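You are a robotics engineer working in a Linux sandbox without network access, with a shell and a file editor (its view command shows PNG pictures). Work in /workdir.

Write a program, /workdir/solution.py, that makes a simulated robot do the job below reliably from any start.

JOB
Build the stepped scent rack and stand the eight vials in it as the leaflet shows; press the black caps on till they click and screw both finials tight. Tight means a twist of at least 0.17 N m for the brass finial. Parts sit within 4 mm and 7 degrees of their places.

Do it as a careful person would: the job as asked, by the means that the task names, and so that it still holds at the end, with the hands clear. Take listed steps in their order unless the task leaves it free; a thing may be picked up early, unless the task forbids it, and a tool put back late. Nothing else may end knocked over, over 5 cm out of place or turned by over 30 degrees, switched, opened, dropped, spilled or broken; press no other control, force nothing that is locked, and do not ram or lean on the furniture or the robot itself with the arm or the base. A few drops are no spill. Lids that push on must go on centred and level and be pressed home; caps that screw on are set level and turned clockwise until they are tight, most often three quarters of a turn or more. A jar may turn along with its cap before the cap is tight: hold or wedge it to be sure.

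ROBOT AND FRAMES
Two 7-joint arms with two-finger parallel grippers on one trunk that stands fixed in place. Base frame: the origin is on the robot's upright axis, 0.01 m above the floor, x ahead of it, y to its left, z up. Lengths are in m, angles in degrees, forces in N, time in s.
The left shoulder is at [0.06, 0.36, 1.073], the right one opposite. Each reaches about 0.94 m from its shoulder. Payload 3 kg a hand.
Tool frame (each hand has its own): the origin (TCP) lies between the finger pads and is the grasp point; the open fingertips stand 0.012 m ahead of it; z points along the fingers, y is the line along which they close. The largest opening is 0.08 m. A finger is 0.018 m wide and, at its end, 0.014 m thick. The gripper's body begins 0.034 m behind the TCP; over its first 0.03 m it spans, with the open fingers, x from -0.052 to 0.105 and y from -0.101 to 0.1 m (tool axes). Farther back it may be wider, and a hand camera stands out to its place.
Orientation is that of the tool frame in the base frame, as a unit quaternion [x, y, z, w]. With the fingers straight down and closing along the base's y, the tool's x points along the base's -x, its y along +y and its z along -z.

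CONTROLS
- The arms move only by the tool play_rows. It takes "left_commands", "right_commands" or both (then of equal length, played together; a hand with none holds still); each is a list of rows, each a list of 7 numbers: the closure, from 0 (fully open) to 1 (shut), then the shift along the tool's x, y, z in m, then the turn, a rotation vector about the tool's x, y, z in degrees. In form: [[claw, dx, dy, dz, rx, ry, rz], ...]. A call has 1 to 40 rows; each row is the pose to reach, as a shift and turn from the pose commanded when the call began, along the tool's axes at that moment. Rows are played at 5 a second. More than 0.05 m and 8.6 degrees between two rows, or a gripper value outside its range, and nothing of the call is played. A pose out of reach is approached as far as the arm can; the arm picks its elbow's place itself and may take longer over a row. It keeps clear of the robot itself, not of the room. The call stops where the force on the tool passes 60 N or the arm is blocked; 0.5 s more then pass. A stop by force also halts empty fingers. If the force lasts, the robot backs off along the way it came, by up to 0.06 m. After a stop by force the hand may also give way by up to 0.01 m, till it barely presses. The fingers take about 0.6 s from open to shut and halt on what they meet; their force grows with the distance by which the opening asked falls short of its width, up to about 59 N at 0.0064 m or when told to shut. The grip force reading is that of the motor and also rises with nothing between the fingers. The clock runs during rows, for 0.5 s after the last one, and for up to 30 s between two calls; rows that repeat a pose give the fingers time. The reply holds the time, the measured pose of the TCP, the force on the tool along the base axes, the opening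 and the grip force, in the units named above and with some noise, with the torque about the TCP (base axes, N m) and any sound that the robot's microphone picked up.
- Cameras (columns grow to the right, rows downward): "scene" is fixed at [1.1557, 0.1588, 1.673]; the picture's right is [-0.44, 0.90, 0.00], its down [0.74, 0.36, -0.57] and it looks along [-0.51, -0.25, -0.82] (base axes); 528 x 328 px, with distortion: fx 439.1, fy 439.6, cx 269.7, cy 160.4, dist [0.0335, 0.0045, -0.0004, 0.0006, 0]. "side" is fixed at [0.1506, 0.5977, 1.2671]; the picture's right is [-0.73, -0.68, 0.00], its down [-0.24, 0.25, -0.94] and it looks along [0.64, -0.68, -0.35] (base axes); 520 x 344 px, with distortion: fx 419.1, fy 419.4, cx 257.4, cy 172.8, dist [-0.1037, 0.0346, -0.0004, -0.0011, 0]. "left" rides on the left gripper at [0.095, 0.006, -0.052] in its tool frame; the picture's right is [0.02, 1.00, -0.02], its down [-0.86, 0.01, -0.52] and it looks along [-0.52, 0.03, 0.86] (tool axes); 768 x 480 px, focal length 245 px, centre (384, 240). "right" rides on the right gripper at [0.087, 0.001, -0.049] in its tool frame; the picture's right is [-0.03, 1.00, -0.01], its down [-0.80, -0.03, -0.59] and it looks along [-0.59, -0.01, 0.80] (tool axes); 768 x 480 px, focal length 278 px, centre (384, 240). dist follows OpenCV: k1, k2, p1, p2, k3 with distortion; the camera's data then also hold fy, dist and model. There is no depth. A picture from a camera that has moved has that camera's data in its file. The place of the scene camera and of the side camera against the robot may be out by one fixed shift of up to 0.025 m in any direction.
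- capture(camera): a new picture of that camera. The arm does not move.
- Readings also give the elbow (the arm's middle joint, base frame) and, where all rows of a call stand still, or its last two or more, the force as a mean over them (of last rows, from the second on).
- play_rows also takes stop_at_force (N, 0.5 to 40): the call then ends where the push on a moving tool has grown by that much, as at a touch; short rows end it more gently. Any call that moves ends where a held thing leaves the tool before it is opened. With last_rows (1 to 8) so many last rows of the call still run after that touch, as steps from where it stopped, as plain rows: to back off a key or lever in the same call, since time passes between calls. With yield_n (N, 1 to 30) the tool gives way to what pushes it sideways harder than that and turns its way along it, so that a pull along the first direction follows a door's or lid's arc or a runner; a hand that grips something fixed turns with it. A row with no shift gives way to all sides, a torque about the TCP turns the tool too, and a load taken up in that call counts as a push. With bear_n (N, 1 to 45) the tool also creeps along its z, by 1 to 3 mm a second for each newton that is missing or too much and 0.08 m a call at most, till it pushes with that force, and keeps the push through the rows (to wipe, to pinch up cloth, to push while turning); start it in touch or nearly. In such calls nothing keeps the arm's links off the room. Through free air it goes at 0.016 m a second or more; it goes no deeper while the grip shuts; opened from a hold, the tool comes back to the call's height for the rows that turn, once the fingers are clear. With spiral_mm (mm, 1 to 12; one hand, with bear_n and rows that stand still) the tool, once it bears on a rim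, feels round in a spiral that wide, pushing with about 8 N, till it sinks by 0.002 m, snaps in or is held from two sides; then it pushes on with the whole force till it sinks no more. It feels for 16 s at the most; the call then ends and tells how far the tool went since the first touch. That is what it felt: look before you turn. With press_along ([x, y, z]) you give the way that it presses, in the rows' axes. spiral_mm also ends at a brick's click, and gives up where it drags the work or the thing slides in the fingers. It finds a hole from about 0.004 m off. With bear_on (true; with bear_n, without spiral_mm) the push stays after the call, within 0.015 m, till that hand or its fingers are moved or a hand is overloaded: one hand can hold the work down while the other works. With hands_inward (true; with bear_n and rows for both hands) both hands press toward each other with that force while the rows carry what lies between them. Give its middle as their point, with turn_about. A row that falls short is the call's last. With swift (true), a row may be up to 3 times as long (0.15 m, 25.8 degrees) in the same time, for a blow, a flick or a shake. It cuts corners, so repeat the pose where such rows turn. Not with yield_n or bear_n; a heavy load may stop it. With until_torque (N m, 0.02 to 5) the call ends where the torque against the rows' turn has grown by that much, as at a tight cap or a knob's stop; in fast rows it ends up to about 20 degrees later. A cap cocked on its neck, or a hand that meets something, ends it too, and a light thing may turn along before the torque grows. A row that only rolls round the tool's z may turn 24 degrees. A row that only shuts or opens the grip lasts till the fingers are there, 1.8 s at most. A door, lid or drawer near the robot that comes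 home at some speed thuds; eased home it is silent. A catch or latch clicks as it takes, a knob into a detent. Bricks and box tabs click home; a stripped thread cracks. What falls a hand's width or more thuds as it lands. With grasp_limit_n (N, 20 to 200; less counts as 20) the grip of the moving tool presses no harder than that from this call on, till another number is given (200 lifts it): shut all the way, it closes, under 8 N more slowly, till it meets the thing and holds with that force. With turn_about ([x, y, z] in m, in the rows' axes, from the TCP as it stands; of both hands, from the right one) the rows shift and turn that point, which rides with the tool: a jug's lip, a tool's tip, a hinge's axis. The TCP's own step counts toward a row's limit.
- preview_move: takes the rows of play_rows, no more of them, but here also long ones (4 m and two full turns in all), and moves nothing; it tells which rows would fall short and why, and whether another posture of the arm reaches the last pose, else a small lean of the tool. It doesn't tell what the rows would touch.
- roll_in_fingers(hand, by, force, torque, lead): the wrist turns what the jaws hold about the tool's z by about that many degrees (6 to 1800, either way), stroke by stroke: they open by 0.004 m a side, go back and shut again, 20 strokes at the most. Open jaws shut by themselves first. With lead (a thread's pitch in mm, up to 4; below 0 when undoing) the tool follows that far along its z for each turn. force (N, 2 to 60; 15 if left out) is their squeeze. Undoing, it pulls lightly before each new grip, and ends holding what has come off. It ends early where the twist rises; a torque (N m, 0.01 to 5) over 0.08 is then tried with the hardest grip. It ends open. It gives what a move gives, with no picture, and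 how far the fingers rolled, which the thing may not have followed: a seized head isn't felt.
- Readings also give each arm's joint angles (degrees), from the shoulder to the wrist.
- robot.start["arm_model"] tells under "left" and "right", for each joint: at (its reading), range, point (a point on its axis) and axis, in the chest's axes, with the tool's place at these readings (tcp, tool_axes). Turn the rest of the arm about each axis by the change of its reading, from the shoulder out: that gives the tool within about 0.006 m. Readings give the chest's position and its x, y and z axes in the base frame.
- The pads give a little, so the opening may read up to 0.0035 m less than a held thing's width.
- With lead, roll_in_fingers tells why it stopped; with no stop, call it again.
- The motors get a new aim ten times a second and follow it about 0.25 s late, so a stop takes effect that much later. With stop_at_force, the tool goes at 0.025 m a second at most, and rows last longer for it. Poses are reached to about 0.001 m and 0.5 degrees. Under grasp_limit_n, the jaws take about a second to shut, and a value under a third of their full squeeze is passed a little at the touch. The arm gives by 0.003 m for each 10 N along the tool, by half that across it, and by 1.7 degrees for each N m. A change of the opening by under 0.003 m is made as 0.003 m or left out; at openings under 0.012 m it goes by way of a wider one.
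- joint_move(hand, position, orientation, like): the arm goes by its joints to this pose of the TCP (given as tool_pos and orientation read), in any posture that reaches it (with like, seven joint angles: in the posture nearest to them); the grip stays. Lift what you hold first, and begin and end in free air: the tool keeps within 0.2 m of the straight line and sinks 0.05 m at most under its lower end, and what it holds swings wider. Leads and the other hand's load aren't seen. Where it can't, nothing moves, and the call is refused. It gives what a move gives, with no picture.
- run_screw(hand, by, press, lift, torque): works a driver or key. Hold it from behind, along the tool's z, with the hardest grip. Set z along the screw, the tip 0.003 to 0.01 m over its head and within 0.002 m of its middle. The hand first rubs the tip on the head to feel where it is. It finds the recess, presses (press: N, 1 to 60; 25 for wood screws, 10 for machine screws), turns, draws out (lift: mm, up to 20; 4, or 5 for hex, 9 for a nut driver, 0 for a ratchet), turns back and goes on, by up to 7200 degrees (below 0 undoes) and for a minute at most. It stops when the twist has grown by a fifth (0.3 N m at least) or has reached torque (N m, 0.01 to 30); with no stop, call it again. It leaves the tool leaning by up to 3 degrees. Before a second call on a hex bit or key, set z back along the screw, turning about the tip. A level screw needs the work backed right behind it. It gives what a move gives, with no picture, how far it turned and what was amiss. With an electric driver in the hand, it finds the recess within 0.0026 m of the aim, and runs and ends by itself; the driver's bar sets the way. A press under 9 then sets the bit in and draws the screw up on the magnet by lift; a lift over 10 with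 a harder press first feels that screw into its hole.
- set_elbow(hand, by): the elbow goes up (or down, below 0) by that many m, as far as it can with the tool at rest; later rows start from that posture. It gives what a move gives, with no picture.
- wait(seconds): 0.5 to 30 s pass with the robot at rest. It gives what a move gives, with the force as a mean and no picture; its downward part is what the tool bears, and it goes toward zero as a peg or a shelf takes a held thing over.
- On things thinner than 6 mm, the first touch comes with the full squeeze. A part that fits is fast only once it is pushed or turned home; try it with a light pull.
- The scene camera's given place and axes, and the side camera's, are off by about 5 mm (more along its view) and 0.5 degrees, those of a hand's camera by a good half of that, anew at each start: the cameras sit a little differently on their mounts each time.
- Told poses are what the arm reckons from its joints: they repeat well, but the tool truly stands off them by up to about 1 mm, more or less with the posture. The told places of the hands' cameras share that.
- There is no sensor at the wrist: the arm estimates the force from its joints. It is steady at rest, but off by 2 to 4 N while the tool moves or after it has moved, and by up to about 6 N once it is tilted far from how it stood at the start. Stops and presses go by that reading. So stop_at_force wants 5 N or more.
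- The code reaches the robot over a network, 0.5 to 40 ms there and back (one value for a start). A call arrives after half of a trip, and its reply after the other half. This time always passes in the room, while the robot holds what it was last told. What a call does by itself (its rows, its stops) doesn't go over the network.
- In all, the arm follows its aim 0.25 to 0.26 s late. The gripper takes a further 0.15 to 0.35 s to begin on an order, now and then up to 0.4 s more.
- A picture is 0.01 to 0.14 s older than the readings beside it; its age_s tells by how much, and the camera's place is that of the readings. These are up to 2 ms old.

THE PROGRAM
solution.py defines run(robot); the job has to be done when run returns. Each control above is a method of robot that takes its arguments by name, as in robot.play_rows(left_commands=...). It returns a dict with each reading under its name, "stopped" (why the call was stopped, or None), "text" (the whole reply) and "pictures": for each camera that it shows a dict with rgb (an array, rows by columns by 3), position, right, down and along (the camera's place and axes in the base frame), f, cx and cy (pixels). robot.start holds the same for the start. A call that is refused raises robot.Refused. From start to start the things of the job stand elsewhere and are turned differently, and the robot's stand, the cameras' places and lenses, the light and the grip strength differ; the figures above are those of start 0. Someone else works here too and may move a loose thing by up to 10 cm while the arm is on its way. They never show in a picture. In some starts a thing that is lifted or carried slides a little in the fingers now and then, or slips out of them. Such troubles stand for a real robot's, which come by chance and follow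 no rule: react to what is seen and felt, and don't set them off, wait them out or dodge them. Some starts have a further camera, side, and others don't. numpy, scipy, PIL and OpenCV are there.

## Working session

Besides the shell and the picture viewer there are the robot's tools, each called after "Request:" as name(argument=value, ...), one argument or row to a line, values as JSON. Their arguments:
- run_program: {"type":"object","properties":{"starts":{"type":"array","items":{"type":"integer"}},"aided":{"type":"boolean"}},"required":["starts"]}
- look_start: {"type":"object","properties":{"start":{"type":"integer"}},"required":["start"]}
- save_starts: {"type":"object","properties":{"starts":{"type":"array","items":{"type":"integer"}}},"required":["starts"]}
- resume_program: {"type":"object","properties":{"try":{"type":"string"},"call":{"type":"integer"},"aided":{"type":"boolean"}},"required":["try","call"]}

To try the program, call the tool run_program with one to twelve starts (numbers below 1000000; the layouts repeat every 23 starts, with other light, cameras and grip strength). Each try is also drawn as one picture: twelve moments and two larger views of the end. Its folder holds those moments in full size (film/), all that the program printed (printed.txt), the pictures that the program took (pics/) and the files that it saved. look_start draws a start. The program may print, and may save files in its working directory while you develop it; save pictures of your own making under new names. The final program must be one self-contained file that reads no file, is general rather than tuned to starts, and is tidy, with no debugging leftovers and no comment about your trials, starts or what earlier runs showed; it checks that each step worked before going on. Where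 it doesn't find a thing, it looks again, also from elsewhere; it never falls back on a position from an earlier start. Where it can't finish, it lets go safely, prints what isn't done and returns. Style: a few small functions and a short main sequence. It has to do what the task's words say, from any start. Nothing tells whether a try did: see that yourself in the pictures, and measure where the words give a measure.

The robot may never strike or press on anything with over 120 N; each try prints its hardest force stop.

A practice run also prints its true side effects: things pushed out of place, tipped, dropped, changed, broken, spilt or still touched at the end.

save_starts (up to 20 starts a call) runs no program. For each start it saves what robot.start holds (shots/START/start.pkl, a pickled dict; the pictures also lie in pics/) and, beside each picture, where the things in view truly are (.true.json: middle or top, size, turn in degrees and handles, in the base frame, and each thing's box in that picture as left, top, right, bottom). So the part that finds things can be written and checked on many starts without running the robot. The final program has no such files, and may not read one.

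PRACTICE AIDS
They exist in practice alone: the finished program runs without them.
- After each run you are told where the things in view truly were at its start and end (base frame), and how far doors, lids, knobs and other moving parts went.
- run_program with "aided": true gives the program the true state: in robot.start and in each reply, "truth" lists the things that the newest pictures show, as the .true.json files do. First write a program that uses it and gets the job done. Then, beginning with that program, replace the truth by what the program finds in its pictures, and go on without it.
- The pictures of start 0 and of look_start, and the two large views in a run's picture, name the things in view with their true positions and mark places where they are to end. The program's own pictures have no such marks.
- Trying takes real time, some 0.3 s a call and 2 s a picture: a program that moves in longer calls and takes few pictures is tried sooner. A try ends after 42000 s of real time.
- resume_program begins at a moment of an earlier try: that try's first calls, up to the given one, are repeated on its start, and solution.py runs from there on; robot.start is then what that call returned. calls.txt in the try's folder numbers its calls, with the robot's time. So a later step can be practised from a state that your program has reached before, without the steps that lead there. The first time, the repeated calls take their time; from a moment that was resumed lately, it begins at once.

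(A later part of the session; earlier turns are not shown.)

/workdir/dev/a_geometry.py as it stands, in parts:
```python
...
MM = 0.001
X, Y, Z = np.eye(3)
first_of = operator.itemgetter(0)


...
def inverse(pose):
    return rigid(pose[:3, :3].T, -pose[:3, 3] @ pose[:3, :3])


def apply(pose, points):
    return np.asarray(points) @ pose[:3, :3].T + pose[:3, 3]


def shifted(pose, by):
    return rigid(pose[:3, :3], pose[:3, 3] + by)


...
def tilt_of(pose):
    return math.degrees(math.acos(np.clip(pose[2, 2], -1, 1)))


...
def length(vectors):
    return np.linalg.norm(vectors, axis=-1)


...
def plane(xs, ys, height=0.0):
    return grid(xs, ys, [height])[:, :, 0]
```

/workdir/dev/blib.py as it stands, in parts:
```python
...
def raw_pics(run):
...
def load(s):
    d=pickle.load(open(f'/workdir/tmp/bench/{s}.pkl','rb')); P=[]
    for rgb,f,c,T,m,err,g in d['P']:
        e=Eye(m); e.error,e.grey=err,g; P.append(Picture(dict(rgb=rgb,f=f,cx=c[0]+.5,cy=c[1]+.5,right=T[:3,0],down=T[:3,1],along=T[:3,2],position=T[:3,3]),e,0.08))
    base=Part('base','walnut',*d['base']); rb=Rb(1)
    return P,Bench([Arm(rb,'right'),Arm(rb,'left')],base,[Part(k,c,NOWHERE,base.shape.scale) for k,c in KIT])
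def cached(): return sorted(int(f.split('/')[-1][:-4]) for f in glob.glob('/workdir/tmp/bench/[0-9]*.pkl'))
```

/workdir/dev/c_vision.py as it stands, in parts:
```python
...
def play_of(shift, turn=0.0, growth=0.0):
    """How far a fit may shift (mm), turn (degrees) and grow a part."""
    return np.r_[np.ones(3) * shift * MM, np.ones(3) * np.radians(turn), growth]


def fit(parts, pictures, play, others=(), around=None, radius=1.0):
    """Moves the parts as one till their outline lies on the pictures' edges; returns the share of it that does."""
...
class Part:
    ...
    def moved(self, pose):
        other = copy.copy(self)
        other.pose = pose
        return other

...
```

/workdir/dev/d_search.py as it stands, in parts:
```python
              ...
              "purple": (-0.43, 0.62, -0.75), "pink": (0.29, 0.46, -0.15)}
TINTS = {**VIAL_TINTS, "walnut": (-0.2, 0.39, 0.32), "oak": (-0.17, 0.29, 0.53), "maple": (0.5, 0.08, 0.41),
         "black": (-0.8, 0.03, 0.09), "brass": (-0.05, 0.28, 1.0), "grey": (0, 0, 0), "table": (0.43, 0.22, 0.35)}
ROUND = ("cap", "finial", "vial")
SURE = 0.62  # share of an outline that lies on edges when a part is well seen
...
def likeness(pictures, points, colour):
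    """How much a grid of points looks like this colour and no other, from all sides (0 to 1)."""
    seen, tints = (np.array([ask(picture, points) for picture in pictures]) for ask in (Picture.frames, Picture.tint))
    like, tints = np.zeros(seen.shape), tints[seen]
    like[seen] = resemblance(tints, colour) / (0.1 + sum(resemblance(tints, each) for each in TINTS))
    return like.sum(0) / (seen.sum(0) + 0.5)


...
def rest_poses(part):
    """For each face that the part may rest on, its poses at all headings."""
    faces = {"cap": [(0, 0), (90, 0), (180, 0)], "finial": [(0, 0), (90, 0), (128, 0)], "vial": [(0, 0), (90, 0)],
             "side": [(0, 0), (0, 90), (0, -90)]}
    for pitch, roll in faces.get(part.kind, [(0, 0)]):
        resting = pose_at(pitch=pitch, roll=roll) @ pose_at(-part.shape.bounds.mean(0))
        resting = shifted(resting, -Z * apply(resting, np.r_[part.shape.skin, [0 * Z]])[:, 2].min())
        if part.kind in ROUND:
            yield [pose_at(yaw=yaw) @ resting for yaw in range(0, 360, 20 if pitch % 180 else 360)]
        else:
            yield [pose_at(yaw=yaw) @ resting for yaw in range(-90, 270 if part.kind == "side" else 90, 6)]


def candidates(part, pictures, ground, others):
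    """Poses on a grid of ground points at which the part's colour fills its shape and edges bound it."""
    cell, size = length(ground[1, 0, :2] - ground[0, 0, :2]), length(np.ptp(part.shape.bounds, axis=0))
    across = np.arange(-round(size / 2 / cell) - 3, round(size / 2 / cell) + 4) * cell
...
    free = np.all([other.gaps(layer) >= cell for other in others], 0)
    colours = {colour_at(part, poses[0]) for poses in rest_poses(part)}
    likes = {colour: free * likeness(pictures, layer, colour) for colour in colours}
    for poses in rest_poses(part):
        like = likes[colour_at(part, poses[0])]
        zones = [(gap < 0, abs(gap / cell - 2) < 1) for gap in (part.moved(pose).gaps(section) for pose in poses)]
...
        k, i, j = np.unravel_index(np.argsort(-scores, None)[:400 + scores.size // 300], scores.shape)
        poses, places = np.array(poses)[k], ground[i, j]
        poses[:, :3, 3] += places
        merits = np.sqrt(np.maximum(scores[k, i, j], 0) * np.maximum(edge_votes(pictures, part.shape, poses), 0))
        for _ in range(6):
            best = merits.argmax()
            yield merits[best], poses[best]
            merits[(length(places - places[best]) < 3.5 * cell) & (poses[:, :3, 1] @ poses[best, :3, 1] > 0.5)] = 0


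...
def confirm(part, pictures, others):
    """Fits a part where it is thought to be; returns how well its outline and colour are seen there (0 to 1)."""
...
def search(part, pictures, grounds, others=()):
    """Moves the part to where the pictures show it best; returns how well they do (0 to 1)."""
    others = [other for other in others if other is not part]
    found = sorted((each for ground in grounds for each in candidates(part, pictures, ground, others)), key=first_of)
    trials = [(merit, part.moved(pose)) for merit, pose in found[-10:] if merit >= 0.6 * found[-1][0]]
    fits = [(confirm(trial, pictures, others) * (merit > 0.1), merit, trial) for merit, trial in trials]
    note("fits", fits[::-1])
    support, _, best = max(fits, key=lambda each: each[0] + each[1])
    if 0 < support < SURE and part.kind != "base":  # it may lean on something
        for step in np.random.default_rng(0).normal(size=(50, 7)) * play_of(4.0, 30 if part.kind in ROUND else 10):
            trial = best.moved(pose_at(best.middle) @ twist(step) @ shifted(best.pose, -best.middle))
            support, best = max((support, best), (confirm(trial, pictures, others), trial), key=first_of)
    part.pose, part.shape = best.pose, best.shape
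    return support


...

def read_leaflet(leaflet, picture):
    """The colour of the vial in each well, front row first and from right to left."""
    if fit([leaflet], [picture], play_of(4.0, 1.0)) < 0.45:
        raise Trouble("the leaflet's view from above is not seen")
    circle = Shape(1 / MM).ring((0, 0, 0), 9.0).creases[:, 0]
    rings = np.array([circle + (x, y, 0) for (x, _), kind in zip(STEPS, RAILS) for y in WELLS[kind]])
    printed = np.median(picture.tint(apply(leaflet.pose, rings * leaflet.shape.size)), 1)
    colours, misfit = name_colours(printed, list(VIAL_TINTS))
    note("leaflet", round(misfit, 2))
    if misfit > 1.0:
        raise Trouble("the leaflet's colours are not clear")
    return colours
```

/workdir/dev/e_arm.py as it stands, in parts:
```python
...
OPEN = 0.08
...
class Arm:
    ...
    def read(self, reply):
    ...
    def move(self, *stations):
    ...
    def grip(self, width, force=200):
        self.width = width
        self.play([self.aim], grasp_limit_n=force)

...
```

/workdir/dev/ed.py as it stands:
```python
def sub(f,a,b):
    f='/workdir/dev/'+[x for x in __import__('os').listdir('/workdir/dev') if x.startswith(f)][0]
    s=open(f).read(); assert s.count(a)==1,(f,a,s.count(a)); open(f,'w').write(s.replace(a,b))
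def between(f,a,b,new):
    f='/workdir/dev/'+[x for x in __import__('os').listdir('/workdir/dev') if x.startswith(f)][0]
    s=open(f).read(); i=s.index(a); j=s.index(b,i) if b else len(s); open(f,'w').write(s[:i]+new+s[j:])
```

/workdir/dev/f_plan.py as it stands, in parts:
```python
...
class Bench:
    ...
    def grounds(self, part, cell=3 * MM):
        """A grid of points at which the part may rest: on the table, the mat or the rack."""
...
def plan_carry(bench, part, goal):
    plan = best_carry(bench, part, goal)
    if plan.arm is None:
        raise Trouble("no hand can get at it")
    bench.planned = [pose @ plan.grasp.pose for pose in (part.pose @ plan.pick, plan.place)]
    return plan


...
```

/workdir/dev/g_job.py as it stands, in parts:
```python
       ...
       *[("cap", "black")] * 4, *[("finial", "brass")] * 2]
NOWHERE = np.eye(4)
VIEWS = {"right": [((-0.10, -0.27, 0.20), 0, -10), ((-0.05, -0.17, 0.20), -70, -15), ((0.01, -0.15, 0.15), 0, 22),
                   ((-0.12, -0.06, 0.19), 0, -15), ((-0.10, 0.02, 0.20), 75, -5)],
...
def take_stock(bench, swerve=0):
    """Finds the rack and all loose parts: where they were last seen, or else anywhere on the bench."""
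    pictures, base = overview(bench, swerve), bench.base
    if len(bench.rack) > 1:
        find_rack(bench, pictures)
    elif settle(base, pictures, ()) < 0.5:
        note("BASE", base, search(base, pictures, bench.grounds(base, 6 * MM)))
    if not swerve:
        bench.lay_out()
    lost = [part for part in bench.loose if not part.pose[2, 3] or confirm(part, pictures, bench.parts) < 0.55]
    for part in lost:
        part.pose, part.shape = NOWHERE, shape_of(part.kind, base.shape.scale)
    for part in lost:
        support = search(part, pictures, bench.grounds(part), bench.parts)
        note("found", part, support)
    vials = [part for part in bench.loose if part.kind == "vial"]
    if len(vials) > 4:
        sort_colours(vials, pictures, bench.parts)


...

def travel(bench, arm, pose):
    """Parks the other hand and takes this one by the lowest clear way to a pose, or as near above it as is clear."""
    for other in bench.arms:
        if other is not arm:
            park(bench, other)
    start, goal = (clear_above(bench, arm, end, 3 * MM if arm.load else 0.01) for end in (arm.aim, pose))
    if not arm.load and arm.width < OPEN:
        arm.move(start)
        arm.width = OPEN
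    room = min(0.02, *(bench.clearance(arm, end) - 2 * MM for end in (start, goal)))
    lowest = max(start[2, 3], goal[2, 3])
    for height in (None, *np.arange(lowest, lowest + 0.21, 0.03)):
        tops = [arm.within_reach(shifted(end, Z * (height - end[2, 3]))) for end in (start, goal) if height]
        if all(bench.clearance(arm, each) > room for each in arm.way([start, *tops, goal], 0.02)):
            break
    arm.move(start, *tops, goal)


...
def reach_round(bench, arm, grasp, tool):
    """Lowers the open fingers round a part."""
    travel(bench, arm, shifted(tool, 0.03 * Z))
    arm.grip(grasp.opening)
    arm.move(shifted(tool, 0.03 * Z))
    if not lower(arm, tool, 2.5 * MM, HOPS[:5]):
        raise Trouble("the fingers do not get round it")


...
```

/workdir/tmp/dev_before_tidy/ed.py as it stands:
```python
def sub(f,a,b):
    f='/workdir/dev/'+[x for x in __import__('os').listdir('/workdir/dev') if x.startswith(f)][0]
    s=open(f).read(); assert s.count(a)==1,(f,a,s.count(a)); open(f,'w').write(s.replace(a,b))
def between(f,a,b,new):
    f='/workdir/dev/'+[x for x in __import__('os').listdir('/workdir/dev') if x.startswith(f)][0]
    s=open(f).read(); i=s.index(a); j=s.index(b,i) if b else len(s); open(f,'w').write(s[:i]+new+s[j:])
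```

View /workdir/tmp/v.png

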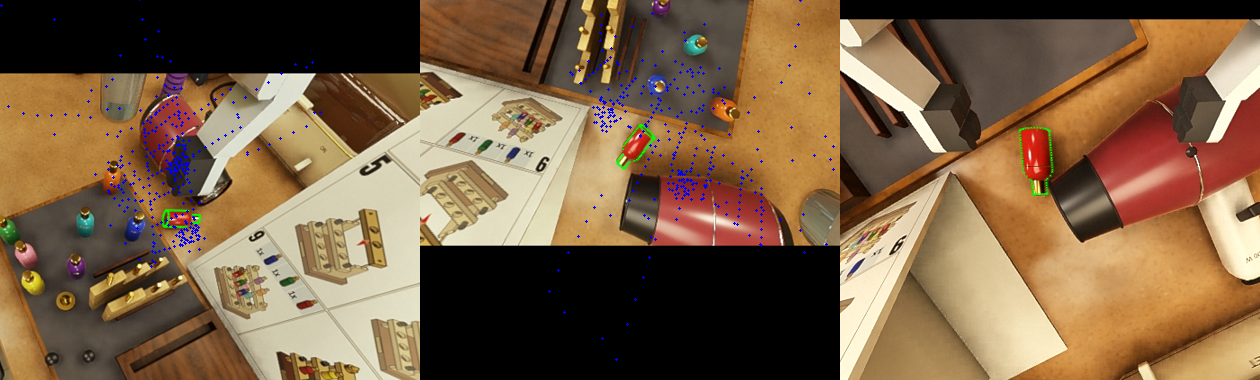

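```bash
cd /workdir; python - <<'EOF'
exec(open('dev/ed.py').read())
sub('g_','def travel(bench, arm, pose):','def travel(bench, arm, pose, width=OPEN):')
sub('g_','''    if not arm.load and arm.width < OPEN:
        arm.move(start)
        arm.width = OPEN
''','''    if not arm.load and arm.width != width:
        arm.move(start)
        arm.grip(width)
''')
sub('g_','''    travel(bench, arm, shifted(tool, 0.03 * Z))
    arm.grip(grasp.opening)
''','''    travel(bench, arm, shifted(tool, 0.03 * Z), grasp.opening)
''')
sub('d_','"cap": [(0, 0), (90, 0), (180, 0)]','"cap": [(0, 0), (90, 0)]')
sub('d_','"oak": (-0.17, 0.29, 0.53)','"oak": (-0.4, 0.28, 0.53)')
sub('d_','"brass": (-0.05, 0.28, 1.0)','"brass": (0, 0.28, 0.95)')
between('d_','    trials = [(merit, part.moved(pose)) for','    support, _, best = max(fits','''    fits = []
    for merit, pose in found[:-21:-1]:
        if merit < 0.6 * found[-1][0] and max(map(first_of, fits)) >= SURE:
            break
        trial = part.moved(pose)
        fits.append((confirm(trial, pictures, others) * (merit > 0.07), merit, trial))
    note("fits", fits)
''')
EOF
cat > dev/t39.py <<'EOF'
"search benchmark: t39 half [saturation]"
exec(open('/workdir/dev/blib.py').read())
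log={}
def note(tag,*a):
    if tag=='fits': log['f']=a[0]
sat=float(sys.argv[2]) if len(sys.argv)>2 else 0; R=collections.defaultdict(list)
for s in cached()[int(sys.argv[1])::2 if not sat else 4]:
    P,B=load(s); F=pickle.load(open(f'/workdir/tmp/bench/f{s}.pkl','rb')); ref=[q.moved(o[1]) for q,o in zip(B.loose,F)]
    if sat:
        rng=np.random.default_rng(s); T0=globals().setdefault('T0',dict(TINTS))
        for c in TINTS:
            if c!='grey': TINTS[c]=np.array(T0[c])*(1+sat*rng.normal(size=3)*(0,.1,.15))+sat*rng.normal(size=3)*(.08,.02,.03)
    for q in B.loose:
        t=time.time(); sup=search(q,P,B.grounds(q),B.parts); t=time.time()-t
        ok=lambda t:any(r.name==q.name and length(r.middle-t.middle)<4*MM and r.pose[:3,2]@t.pose[:3,2]>.95 for r in ref)
        any_=lambda t:any(r.kind==q.kind and length(r.middle-t.middle)<15*MM for r in ref)
        good=max([(a+b,b) for a,b,c in log['f'] if ok(c)],default=(0,0)); bad=max([a+b for a,b,c in log['f'] if not any_(c)],default=0)
        R[q.kind].append((good[1],good[0]-bad,t))
        if not ok(q) or good[0]-bad<.08: print(s,q.name,'OK' if ok(q) else 'NEAR' if any_(q) else 'WRONG','sup %.2f tilt %.0f merit %.2f margin %.2f'%(sup,tilt_of(q.pose),good[1],good[0]-bad),flush=True)
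for k,v in R.items(): print(k,np.round(np.percentile(v,[0,10,50],axis=0).T,2).tolist())
EOF
export OMP_NUM_THREADS=1 OPENBLAS_NUM_THREADS=1; (python dev/t39.py 0 > tmp/a.txt 2>&1 & python dev/t39.py 1 > tmp/b.txt 2>&1; wait); cat tmp/a.txt tmp/b.txt | cut -c1-200
```

```text
Still running in the background as job /tmp/bash_jobs.1000/903c7c8be12d (pid 10144).
```

```bash
cd /workdir; for i in $(seq 55); do [ -f /tmp/bash_jobs.1000/903c7c8be12d/rc ] && break; sleep 10; done; cat tmp/a.txt tmp/b.txt | cut -c1-200
```

```text
16 maple three well rail OK sup 0.63 tilt 13 merit 0.26 margin 0.06
85 maple three well rail OK sup 0.70 tilt 17 merit 0.24 margin 0.08
three well rail [[0.21, 0.25, 0.34], [0.06, 0.16, 0.26], [2.52, 2.78, 3.17]]
two well rail [[0.26, 0.3, 0.34], [0.29, 0.33, 0.4], [2.2, 2.39, 2.82]]
side [[0.15, 0.16, 0.2], [0.33, 0.39, 0.46], [6.02, 6.26, 7.21]]
vial [[0.16, 0.24, 0.3], [0.2, 0.44, 1.02], [0.73, 0.96, 1.15]]
cap [[0.21, 0.25, 0.29], [0.18, 0.31, 0.48], [2.18, 2.63, 3.37]]
finial [[0.18, 0.2, 0.31], [0.2, 0.36, 1.04], [1.76, 2.23, 2.74]]
53 brass finial OK sup 0.73 tilt 34 merit 0.00 margin -0.39
three well rail [[0.23, 0.28, 0.33], [0.1, 0.17, 0.27], [1.89, 2.61, 3.09]]
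two well rail [[0.29, 0.3, 0.37], [0.36, 0.4, 0.44], [1.69, 2.23, 2.66]]
side [[0.12, 0.17, 0.2], [0.29, 0.39, 0.48], [4.65, 5.8, 6.57]]
vial [[0.18, 0.24, 0.32], [0.3, 0.45, 1.03], [0.71, 0.87, 1.15]]
cap [[0.18, 0.24, 0.3], [0.19, 0.27, 0.47], [1.79, 2.18, 3.26]]
finial [[0.0, 0.2, 0.28], [-0.39, 0.24, 1.0], [1.49, 1.95, 2.73]]
```

```bash
cd /workdir && python - <<'EOF'
exec(open('dev/ed.py').read())
sub('d_','def read_leaflet(','''def sort_rails(rails, pictures):
    """Gives the last rail, which has two wells, the place where two wells fit best against three."""
    def odds(place):
        three, two = (fit([rail.moved(place.pose)], pictures, play_of(1.0, 0.5)) for rail in (rails[0], rails[-1]))
        return two - three
    best = max(rails, key=odds)
    best.pose, rails[-1].pose = rails[-1].pose, best.pose


def read_leaflet(''')
sub('g_','''    vials = [part for part in bench.loose if part.kind == "vial"]
    if len(vials) > 4:
''','''    rails, vials = ([part for part in bench.loose if part.kind.endswith(kind)] for kind in ("rail", "vial"))
    if len(rails) > 1:
        sort_rails(rails, pictures)
    if len(vials) > 4:
''')
sub('f_','''    if plan.arm is None:
''','''    if plan.arm is None:
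        part.pose = NOWHERE  # it may have been seen wrongly, so it is sought afresh
''')
sub('g_','NOWHERE = np.eye(4)\n','')
sub('a_','X, Y, Z = np.eye(3)\n','X, Y, Z = np.eye(3)\nNOWHERE = np.eye(4)  # the pose of a part that has yet to be found\n')
EOF
cat > dev/t40.py <<'EOF'
"base search, rail odds, leaflet over all recorded starts"
exec(open('/workdir/dev/blib.py').read())
log={}
def note(tag,*a): log[tag]=a
for s in cached():
    d=pickle.load(open(f'/workdir/tmp/bench/{s}.pkl','rb')); run=d['run']; P,B=load(s)
    A=[rp(run,n) for n in range(1,4)] if os.path.exists(f'/workdir/runs/{run}/p001.pkl') else raw_pics(run)[:3]
    for p in A: p.eye=A[0].eye
    A[0].eye.grey=np.log(12+np.percentile([p.rgb[::8,::8] for p in A],97,(0,1,2)))-0.82
    base=Part('base','walnut',np.eye(4),.96); sup=search(base,A,[plane(np.arange(0.4,1.1,0.008),np.arange(-0.7,0.7,0.008),z) for z in np.arange(0.75,0.92,0.02)])
    bad=max([a for a,b,c in log['fits'][0] if length(c.middle-B.base.middle)>.03],default=0); mer=max(b for a,b,c in log['fits'][0])
    F=pickle.load(open(f'/workdir/tmp/bench/f{s}.pkl','rb'))
    o=[np.diff([fit([B.loose[j].moved(F[i][1])],P,play_of(1.,.5)) for j in (0,2)])[0] for i in range(3)]
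    print(s,d['k'],'%.2f %.2f %.2f %.0f %.2f'%(sup,bad,mer,length(base.middle-B.base.middle)/MM,o[2]-max(o[:2])),flush=True)
EOF
export OMP_NUM_THREADS=1 OPENBLAS_NUM_THREADS=1; (python dev/t40.py > tmp/a.txt 2>&1 & timeout 560 python dev/t39.py 1 1 > tmp/b.txt 2>&1; wait); python -c "
import numpy as np; a=np.loadtxt('/workdir/tmp/a.txt'); np.set_printoptions(suppress=True); print(np.percentile(a,[0,10,50,90,100],axis=0).round(2)); print(a[np.argsort(a[:,2])[:4]])"; cat tmp/b.txt | cut -c1-200
```

```text
[[  0.     3.     0.75   0.38   0.2    1.     0.24]
 [  4.2    3.     0.77   0.42   0.26   2.     0.28]
 [ 62.     3.     0.84   0.48   0.32   4.     0.35]
 [106.8    3.     0.9    0.58   0.36   6.     0.38]
 [111.     3.     0.91   0.61   0.39  11.     0.39]]
[[ 51.     3.     0.75   0.48   0.28  11.     0.33]
 [104.     3.     0.76   0.48   0.36   3.     0.35]
 [105.     3.     0.76   0.42   0.33   4.     0.31]
 [  2.     3.     0.77   0.49   0.31   4.     0.28]]
15 black cap WRONG sup 0.57 tilt 51 merit 0.00 margin -0.66
62 maple two well rail WRONG sup 0.22 tilt 13 merit 0.00 margin -0.33
62 orange vial WRONG sup 0.40 tilt 83 merit 0.00 margin -0.46
67 black cap WRONG sup 0.76 tilt 132 merit 0.00 margin -0.74
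67 black cap WRONG sup 0.72 tilt 75 merit 0.00 margin -0.74
```

```bash
cd /workdir; cat > dev/t41.py <<'EOF'
exec(open('/workdir/dev/blib.py').read())
log={}
def note(tag,*a):
    if tag=='fits': log['f']=a[0]
T0=dict(TINTS); sat=1; np.set_printoptions(precision=2)
for s,idx in ((15,(16,)),(62,(2,6)),(67,(15,16))):
    P,B=load(s); F=pickle.load(open(f'/workdir/tmp/bench/f{s}.pkl','rb')); ref=[q.moved(o[1]) for q,o in zip(B.loose,F)]
    rng=np.random.default_rng(s)
    for c in TINTS:
        if c!='grey': TINTS[c]=np.array(T0[c])*(1+sat*rng.normal(size=3)*(0,.1,.15))+sat*rng.normal(size=3)*(.08,.02,.03)
    for i,q in enumerate(B.loose):
        if q.kind!=B.loose[idx[0]].kind and i not in idx:
            if i<max(idx): q.pose=F[i][1]
            continue
        sup=search(q,P,B.grounds(q),B.parts); loc=lambda t:np.round(apply(inverse(B.mat.pose),t.middle)/MM).astype(int).tolist()
        if not any(r.name==q.name and length(r.middle-q.middle)<5*MM for r in ref):
            print(s,q.name,TINTS[q.colour],'true',[(loc(r),round(float(likeness(P,apply(r.pose,r.shape.skin)[None],q.colour).mean()),2)) for r in ref if r.name==q.name],'got',loc(q))
            print('   ',[(round(float(a),2),round(float(b),2),loc(c),round(tilt_of(c.pose))) for a,b,c in log['f'][:7]])
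EOF
python dev/t41.py
```

```text
15 black cap [-0.85  0.03  0.02] true [([-96, 115, 7], 0.31), ([-116, 167, 7], 0.36), ([-163, -30, -1], 0.14), ([-136, -184, 7], 0.3)] got [-93, -305, -26]
    [(0.34, 0.27, [-77, -288, -4], 0), (0.41, 0.25, [-81, -289, 0], 94), (0.31, 0.23, [-84, -312, 0], 0), (0.28, 0.23, [-81, -311, 9], 87), (0.4, 0.22, [-91, -309, 16], 116), (0.28, 0.22, [22, -287, 12], 116), (0.34, 0.22, [9, -316, 4], 91)]
62 maple two well rail [0.42 0.08 0.31] true [([28, -262, 15], 0.13)] got [-216, -318, -46]
    [(0.2, 0.13, [-210, -315, -2], 9), (0.19, 0.13, [-214, 173, 0], 5), (0.17, 0.13, [-210, -279, 4], 10), (0.18, 0.12, [-214, -258, 2], 4), (0.16, 0.12, [-215, -292, -1], 5), (0.15, 0.12, [-211, 75, 4], 20)]
62 orange vial [-0.18  0.53  0.67] true [([45, 246, 27], 0.19)] got [-94, -365, 8]
    [(0.27, 0.16, [126, 263, 6], 99), (0.27, 0.14, [123, 277, 2], 84), (0.28, 0.14, [130, 262, -1], 98), (0.32, 0.14, [-98, -365, 8], 89), (0.22, 0.14, [132, 250, 21], 0), (0.32, 0.13, [-158, 162, 3], 89), (0.27, 0.13, [120, 286, 2], 86)]
67 black cap [-0.7   0.01  0.02] true [([-100, 61, 8], 0.33), ([-92, 179, 8], 0.32), ([-159, 135, 0], 0.1), ([-161, -124, 0], 0.1)] got [-86, -328, -5]
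    [(0.34, 0.23, [-3, -292, 0], 96), (0.52, 0.23, [-100, -314, 11], 93), (0.46, 0.22, [-98, -319, 3], 95), (0.31, 0.22, [-4, -291, 2], 108), (0.47, 0.22, [-96, -317, 6], 134), (0.39, 0.21, [-38, -189, 11], 82), (0.0, 0.21, [8, -289, 14], 45)]
67 black cap [-0.7   0.01  0.02] true [([-100, 61, 8], 0.33), ([-92, 179, 8], 0.32), ([-159, 135, 0], 0.1), ([-161, -124, 0], 0.1)] got [-105, -330, -3]
    [(0.34, 0.23, [-3, -292, 0], 96), (0.52, 0.23, [-100, -314, 11], 93), (0.46, 0.22, [-98, -319, 3], 95), (0.31, 0.22, [-4, -291, 2], 108), (0.47, 0.22, [-96, -317, 6], 134), (0.39, 0.21, [-38, -189, 11], 82), (0.0, 0.21, [8, -289, 14], 45)]
67 black cap [-0.7   0.01  0.02] true [([-100, 61, 8], 0.33), ([-92, 179, 8], 0.32), ([-159, 135, 0], 0.1), ([-161, -124, 0], 0.1)] got [-102, -315, 10]
    [(0.34, 0.23, [-3, -292, 0], 96), (0.52, 0.23, [-100, -314, 11], 93), (0.46, 0.22, [-98, -319, 3], 95), (0.31, 0.22, [-4, -291, 2], 108), (0.47, 0.22, [-96, -317, 6], 134), (0.39, 0.21, [-38, -189, 11], 82), (0.0, 0.21, [8, -289, 14], 45)]
67 black cap [-0.7   0.01  0.02] true [([-100, 61, 8], 0.33), ([-92, 179, 8], 0.32), ([-159, 135, 0], 0.1), ([-161, -124, 0], 0.1)] got [-35, -189, 14]
    [(0.34, 0.23, [-3, -292, 0], 96), (0.31, 0.22, [-4, -291, 2], 108), (0.39, 0.21, [-38, -189, 11], 82), (0.0, 0.21, [8, -289, 14], 45), (0.36, 0.21, [26, -165, 2], 107), (0.3, 0.2, [25, -165, 4], 0), (0.31, 0.19, [35, -162, 0], 98)]
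```

```bash
cd /workdir && python - <<'EOF'
exec(open('dev/ed.py').read())
sub('d_','[:400 + scores.size // 300]','[:1500 + scores.size // 300]')
sub('d_','''        for _ in range(6):
            best = merits''','''        for _ in range(25):
            best = merits''')
sub('d_','''    for merit, pose in found[:-21:-1]:
        if merit < 0.6 * found[-1][0] and max(map(first_of, fits)) >= SURE:
''','''    for merit, pose in reversed(found[-50:]):
        if (len(fits) >= 10 or merit < 0.6 * found[-1][0]) and max(map(first_of, fits)) >= SURE:
''')
EOF
export OMP_NUM_THREADS=1 OPENBLAS_NUM_THREADS=1; ( (python dev/t39.py 0 1; python dev/t39.py 2 1) > tmp/a.txt 2>&1 & (python dev/t39.py 1 1; python dev/t39.py 3 1) > tmp/b.txt 2>&1; wait); cat tmp/a.txt tmp/b.txt | cut -c1-200
```

```text
Still running in the background as job /tmp/bash_jobs.1000/d8b5ccf0b5a1 (pid 10561).
```

```bash
cd /workdir; cat /tmp/bash_jobs.1000/d8b5ccf0b5a1/rc 2>/dev/null; ps aux | grep t39 | head; echo; cat tmp/a.txt | tail -40; echo; cat tmp/b.txt | tail -40
```

```text
agent    10795  0.0  0.0   4320  2660 ?        S    01:15   0:00 grep t39

three well rail [[0.25, 0.27, 0.34], [0.15, 0.19, 0.27], [3.4, 3.86, 4.36]]
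two well rail [[0.24, 0.32, 0.34], [0.34, 0.35, 0.42], [2.08, 2.67, 3.03]]
side [[0.11, 0.14, 0.19], [0.35, 0.39, 0.44], [6.29, 6.66, 8.48]]
vial [[0.11, 0.18, 0.29], [0.2, 0.44, 0.99], [1.1, 1.27, 1.48]]
cap [[0.21, 0.25, 0.29], [0.19, 0.34, 0.49], [2.23, 2.52, 3.27]]
finial [[0.12, 0.23, 0.32], [0.13, 0.29, 1.05], [2.49, 2.55, 3.18]]
16 maple three well rail OK sup 0.63 tilt 13 merit 0.25 margin 0.07
51 brass finial OK sup 0.53 tilt 0 merit 0.17 margin 0.06

62 maple two well rail WRONG sup 0.22 tilt 13 merit 0.00 margin -0.33
62 orange vial WRONG sup 0.72 tilt 65 merit 0.00 margin -0.58
67 black cap WRONG sup 0.63 tilt 14 merit 0.00 margin -0.78
83 maple three well rail OK sup 0.64 tilt 11 merit 0.23 margin 0.07
three well rail [[0.21, 0.22, 0.31], [0.07, 0.14, 0.28], [3.17, 3.62, 4.38]]
two well rail [[0.0, 0.22, 0.36], [-0.33, 0.37, 0.44], [2.53, 2.55, 2.96]]
side [[0.14, 0.16, 0.2], [0.28, 0.4, 0.52], [6.41, 6.69, 7.09]]
vial [[0.0, 0.23, 0.31], [-0.58, 0.42, 1.02], [0.92, 1.15, 1.38]]
cap [[0.0, 0.19, 0.28], [-0.78, 0.21, 0.44], [2.19, 2.4, 3.34]]
finial [[0.08, 0.17, 0.3], [0.15, 0.15, 1.0], [2.13, 2.55, 3.23]]
9 maple two well rail WRONG sup 0.21 tilt 14 merit 0.00 margin -0.33
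9 brass finial WRONG sup 0.44 tilt 135 merit 0.00 margin -0.58
```

```bash
cd /workdir; cat dev/t39.py; cat /tmp/bash_jobs.1000/d8b5ccf0b5a1/stdout; cat tmp/a.txt | head -30; echo ----; cat tmp/b.txt | head -30
```

```text
"search benchmark: t39 half [saturation]"
exec(open('/workdir/dev/blib.py').read())
log={}
def note(tag,*a):
    if tag=='fits': log['f']=a[0]
sat=float(sys.argv[2]) if len(sys.argv)>2 else 0; R=collections.defaultdict(list)
for s in cached()[int(sys.argv[1])::2 if not sat else 4]:
    P,B=load(s); F=pickle.load(open(f'/workdir/tmp/bench/f{s}.pkl','rb')); ref=[q.moved(o[1]) for q,o in zip(B.loose,F)]
    if sat:
        rng=np.random.default_rng(s); T0=globals().setdefault('T0',dict(TINTS))
        for c in TINTS:
            if c!='grey': TINTS[c]=np.array(T0[c])*(1+sat*rng.normal(size=3)*(0,.1,.15))+sat*rng.normal(size=3)*(.08,.02,.03)
    for q in B.loose:
        t=time.time(); sup=search(q,P,B.grounds(q),B.parts); t=time.time()-t
        ok=lambda t:any(r.name==q.name and length(r.middle-t.middle)<4*MM and r.pose[:3,2]@t.pose[:3,2]>.95 for r in ref)
        any_=lambda t:any(r.kind==q.kind and length(r.middle-t.middle)<15*MM for r in ref)
        good=max([(a+b,b) for a,b,c in log['f'] if ok(c)],default=(0,0)); bad=max([a+b for a,b,c in log['f'] if not any_(c)],default=0)
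        R[q.kind].append((good[1],good[0]-bad,t))
        if not ok(q) or good[0]-bad<.08: print(s,q.name,'OK' if ok(q) else 'NEAR' if any_(q) else 'WRONG','sup %.2f tilt %.0f merit %.2f margin %.2f'%(sup,tilt_of(q.pose),good[1],good[0]-bad),flush=True)
for k,v in R.items(): print(k,np.round(np.percentile(v,[0,10,50],axis=0).T,2).tolist())
three well rail [[0.25, 0.27, 0.34], [0.15, 0.19, 0.27], [3.4, 3.86, 4.36]]
two well rail [[0.24, 0.32, 0.34], [0.34, 0.35, 0.42], [2.08, 2.67, 3.03]]
side [[0.11, 0.14, 0.19], [0.35, 0.39, 0.44], [6.29, 6.66, 8.48]]
vial [[0.11, 0.18, 0.29], [0.2, 0.44, 0.99], [1.1, 1.27, 1.48]]
cap [[0.21, 0.25, 0.29], [0.19, 0.34, 0.49], [2.23, 2.52, 3.27]]
finial [[0.12, 0.23, 0.32], [0.13, 0.29, 1.05], [2.49, 2.55, 3.18]]
16 maple three well rail OK sup 0.63 tilt 13 merit 0.25 margin 0.07
51 brass finial OK sup 0.53 tilt 0 merit 0.17 margin 0.06
----
62 maple two well rail WRONG sup 0.22 tilt 13 merit 0.00 margin -0.33
62 orange vial WRONG sup 0.72 tilt 65 merit 0.00 margin -0.58
67 black cap WRONG sup 0.63 tilt 14 merit 0.00 margin -0.78
83 maple three well rail OK sup 0.64 tilt 11 merit 0.23 margin 0.07
three well rail [[0.21, 0.22, 0.31], [0.07, 0.14, 0.28], [3.17, 3.62, 4.38]]
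two well rail [[0.0, 0.22, 0.36], [-0.33, 0.37, 0.44], [2.53, 2.55, 2.96]]
side [[0.14, 0.16, 0.2], [0.28, 0.4, 0.52], [6.41, 6.69, 7.09]]
vial [[0.0, 0.23, 0.31], [-0.58, 0.42, 1.02], [0.92, 1.15, 1.38]]
cap [[0.0, 0.19, 0.28], [-0.78, 0.21, 0.44], [2.19, 2.4, 3.34]]
finial [[0.08, 0.17, 0.3], [0.15, 0.15, 1.0], [2.13, 2.55, 3.23]]
9 maple two well rail WRONG sup 0.21 tilt 14 merit 0.00 margin -0.33
9 brass finial WRONG sup 0.44 tilt 135 merit 0.00 margin -0.58
```

```bash
cd /workdir; cat dev/d_search.py
```

```text
# ---------------------------------------------------------------- finding things

VIAL_TINTS = {"red": (-0.48, 1.24, 0.08), "orange": (-0.16, 0.7, 0.83), "yellow": (0.17, 0.14, 1.36),
              "green": (-0.37, -0.7, 0.85), "teal": (-0.23, -0.96, 0.1), "blue": (-0.45, -0.24, -0.83),
              "purple": (-0.43, 0.62, -0.75), "pink": (0.29, 0.46, -0.15)}
TINTS = {**VIAL_TINTS, "walnut": (-0.2, 0.39, 0.32), "oak": (-0.4, 0.28, 0.53), "maple": (0.5, 0.08, 0.41),
         "black": (-0.8, 0.03, 0.09), "brass": (0, 0.28, 0.95), "grey": (0, 0, 0), "table": (0.43, 0.22, 0.35)}
ROUND = ("cap", "finial", "vial")
SURE = 0.62  # share of an outline that lies on edges when a part is well seen


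def resemblance(tints, colour):
    wanted = np.array(TINTS[colour])
    spread = np.r_[0.2 + 0.25 * abs(wanted[0]), 0.04, 0.07] + 0.15 * length(wanted[1:])
    return (1 + (tints - wanted) ** 2 @ (2 * spread) ** -2) ** -3


def colour_at(part, pose):
    """The colour that a part shows at a pose: a side that lies flat catches the light, and then looks like a rail."""
    return "maple" if part.kind == "side" and tilt_of(pose) > 45 else part.colour


def likeness(pictures, points, colour):
    """How much a grid of points looks like this colour and no other, from all sides (0 to 1)."""
    seen, tints = (np.array([ask(picture, points) for picture in pictures]) for ask in (Picture.frames, Picture.tint))
    like, tints = np.zeros(seen.shape), tints[seen]
    like[seen] = resemblance(tints, colour) / (0.1 + sum(resemblance(tints, each) for each in TINTS))
    return like.sum(0) / (seen.sum(0) + 0.5)


def edge_votes(pictures, shape, poses):
    """For many poses at once, a rough measure of how well the pictures' edges run along the shape's."""
    points, tangents = shape.outline(inverse(poses[0])[:3, 2] * 0.3)
    few = slice(None, None, 1 + len(points) // 50)
    points, tangents = (each[few] @ poses[:, :3, :3].transpose(0, 2, 1) for each in (points, tangents))
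    points, votes, count = points + poses[:, None, :3, 3], 0, 1
    for picture in pictures:
        pixels, seen = picture.project(points), picture.frames(points)
        u, v = unit(picture.project(points + 1e-4 * tangents) - pixels).transpose(2, 0, 1)
        flow = picture.sample(pixels, picture.flow)
        votes += (seen * (flow[..., 0] * (v * v - u * u) - flow[..., 1] * 2 * u * v)).mean(1)
        count += seen.mean(1)
    return votes / count


def rest_poses(part):
    """For each face that the part may rest on, its poses at all headings."""
    faces = {"cap": [(0, 0), (90, 0)], "finial": [(0, 0), (90, 0), (128, 0)], "vial": [(0, 0), (90, 0)],
             "side": [(0, 0), (0, 90), (0, -90)]}
    for pitch, roll in faces.get(part.kind, [(0, 0)]):
        resting = pose_at(pitch=pitch, roll=roll) @ pose_at(-part.shape.bounds.mean(0))
        resting = shifted(resting, -Z * apply(resting, np.r_[part.shape.skin, [0 * Z]])[:, 2].min())
        if part.kind in ROUND:
            yield [pose_at(yaw=yaw) @ resting for yaw in range(0, 360, 20 if pitch % 180 else 360)]
        else:
            yield [pose_at(yaw=yaw) @ resting for yaw in range(-90, 270 if part.kind == "side" else 90, 6)]


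def candidates(part, pictures, ground, others):
    """Poses on a grid of ground points at which the part's colour fills its shape and edges bound it."""
    cell, size = length(ground[1, 0, :2] - ground[0, 0, :2]), length(np.ptp(part.shape.bounds, axis=0))
    across = np.arange(-round(size / 2 / cell) - 3, round(size / 2 / cell) + 4) * cell
    layer, section = ground + 8.5 * MM * Z, plane(across, across, 8.5 * MM)
    free = np.all([other.gaps(layer) >= cell for other in others], 0)
    colours = {colour_at(part, poses[0]) for poses in rest_poses(part)}
    likes = {colour: free * likeness(pictures, layer, colour) for colour in colours}
    for poses in rest_poses(part):
        like = likes[colour_at(part, poses[0])]
        zones = [(gap < 0, abs(gap / cell - 2) < 1) for gap in (part.moved(pose).gaps(section) for pose in poses)]
        scores = np.array([cv2.filter2D(like, -1, core / core.sum() - 0.9 * rim / rim.sum()) for core, rim in zones])
        k, i, j = np.unravel_index(np.argsort(-scores, None)[:1500 + scores.size // 300], scores.shape)
        poses, places = np.array(poses)[k], ground[i, j]
        poses[:, :3, 3] += places
        merits = np.sqrt(np.maximum(scores[k, i, j], 0) * np.maximum(edge_votes(pictures, part.shape, poses), 0))
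        for _ in range(25):
            best = merits.argmax()
            yield merits[best], poses[best]
            merits[(length(places - places[best]) < 3.5 * cell) & (poses[:, :3, 1] @ poses[best, :3, 1] > 0.5)] = 0


def settle(part, pictures, others):
    """Fits a loose part, which is free to turn only in the ways that its resting face allows."""
    turn = {"base": (0, 0, 3), "side": (1.5, 1, 3)}.get(part.kind, (2, 10, 3))
    turn = 12 if part.kind in ROUND or tilt_of(part.pose) > 45 else turn
    for _ in range(2):
        support = fit([part], pictures, play_of(4.0, turn, 0.03 * (part.kind == "base")), others)
    if part.kind in ROUND and tilt_of(part.pose) < 20:
        upright = part.moved(pose_at(part.middle - part.shape.bounds.mean(0), yaw_of(part.pose)))
        if fit([upright], pictures, play_of(1.0), [other for other in others if other is not part]) > support - 0.04:
            part.pose = upright.pose
    return support


def confirm(part, pictures, others):
    """Fits a part where it is thought to be; returns how well its outline and colour are seen there (0 to 1)."""
    support = settle(part, pictures, others)
    if any(other is not part and length(other.middle - part.middle) < 8 * MM for other in others):
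        return 0
    like = likeness(pictures, apply(part.pose, part.shape.skin)[None], colour_at(part, part.pose))
    return support * (like.mean() > 0.07)


def search(part, pictures, grounds, others=()):
    """Moves the part to where the pictures show it best; returns how well they do (0 to 1)."""
    others = [other for other in others if other is not part]
    found = sorted((each for ground in grounds for each in candidates(part, pictures, ground, others)), key=first_of)
    fits = []
    for merit, pose in reversed(found[-50:]):
        if (len(fits) >= 10 or merit < 0.6 * found[-1][0]) and max(map(first_of, fits)) >= SURE:
            break
        trial = part.moved(pose)
        fits.append((confirm(trial, pictures, others) * (merit > 0.07), merit, trial))
    note("fits", fits)
    support, _, best = max(fits, key=lambda each: each[0] + each[1])
    if 0 < support < SURE and part.kind != "base":  # it may lean on something
        for step in np.random.default_rng(0).normal(size=(50, 7)) * play_of(4.0, 30 if part.kind in ROUND else 10):
            trial = best.moved(pose_at(best.middle) @ twist(step) @ shifted(best.pose, -best.middle))
            support, best = max((support, best), (confirm(trial, pictures, others), trial), key=first_of)
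    part.pose, part.shape = best.pose, best.shape
    return support


def name_colours(tints, names):
    """Shares out colour names among as many tints; returns them in the tints' order, and the worst misfit."""
    seen, known = (each - each.mean(0) for each in (np.array(tints), np.array([TINTS[name] for name in names])))
    misfit = length((seen[:, None] * known.std() / seen.std() - known) * (0.8, 1, 1))
    order = linear_sum_assignment(misfit ** 2)
    return [names[index] for index in order[1]], misfit[order].max()


def sort_colours(vials, pictures, parts):
    """Tells the vials apart by how their colours compare with each other."""
    tints = []
    for vial in vials:
        body = np.array([vial.at(z=z)[:3, 3] for z in range(6, 28, 3)])
        others = [part for part in parts if part is not vial]
        seen = np.concatenate([picture.tint(body[None])[0, picture.shows(body, others)] for picture in pictures])
        tints.append(np.median(seen, 0) if len(seen) else TINTS[vial.colour])
    colours, misfit = name_colours(tints, [vial.colour for vial in vials])
    if misfit > 0.5 or colours != [vial.colour for vial in vials]: note("COLOURS", misfit, colours)
    poses = {colour: vial.pose for vial, colour in zip(vials, colours)}
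    for vial in vials:
        vial.pose = poses[vial.colour]


def sort_rails(rails, pictures):
    """Gives the last rail, which has two wells, the place where two wells fit best against three."""
    def odds(place):
        three, two = (fit([rail.moved(place.pose)], pictures, play_of(1.0, 0.5)) for rail in (rails[0], rails[-1]))
        return two - three
    best = max(rails, key=odds)
    best.pose, rails[-1].pose = rails[-1].pose, best.pose


def read_leaflet(leaflet, picture):
    """The colour of the vial in each well, front row first and from right to left."""
    if fit([leaflet], [picture], play_of(4.0, 1.0)) < 0.45:
        raise Trouble("the leaflet's view from above is not seen")
    circle = Shape(1 / MM).ring((0, 0, 0), 9.0).creases[:, 0]
    rings = np.array([circle + (x, y, 0) for (x, _), kind in zip(STEPS, RAILS) for y in WELLS[kind]])
    printed = np.median(picture.tint(apply(leaflet.pose, rings * leaflet.shape.size)), 1)
    colours, misfit = name_colours(printed, list(VIAL_TINTS))
    note("leaflet", round(misfit, 2))
    if misfit > 1.0:
        raise Trouble("the leaflet's colours are not clear")
    return colours
```

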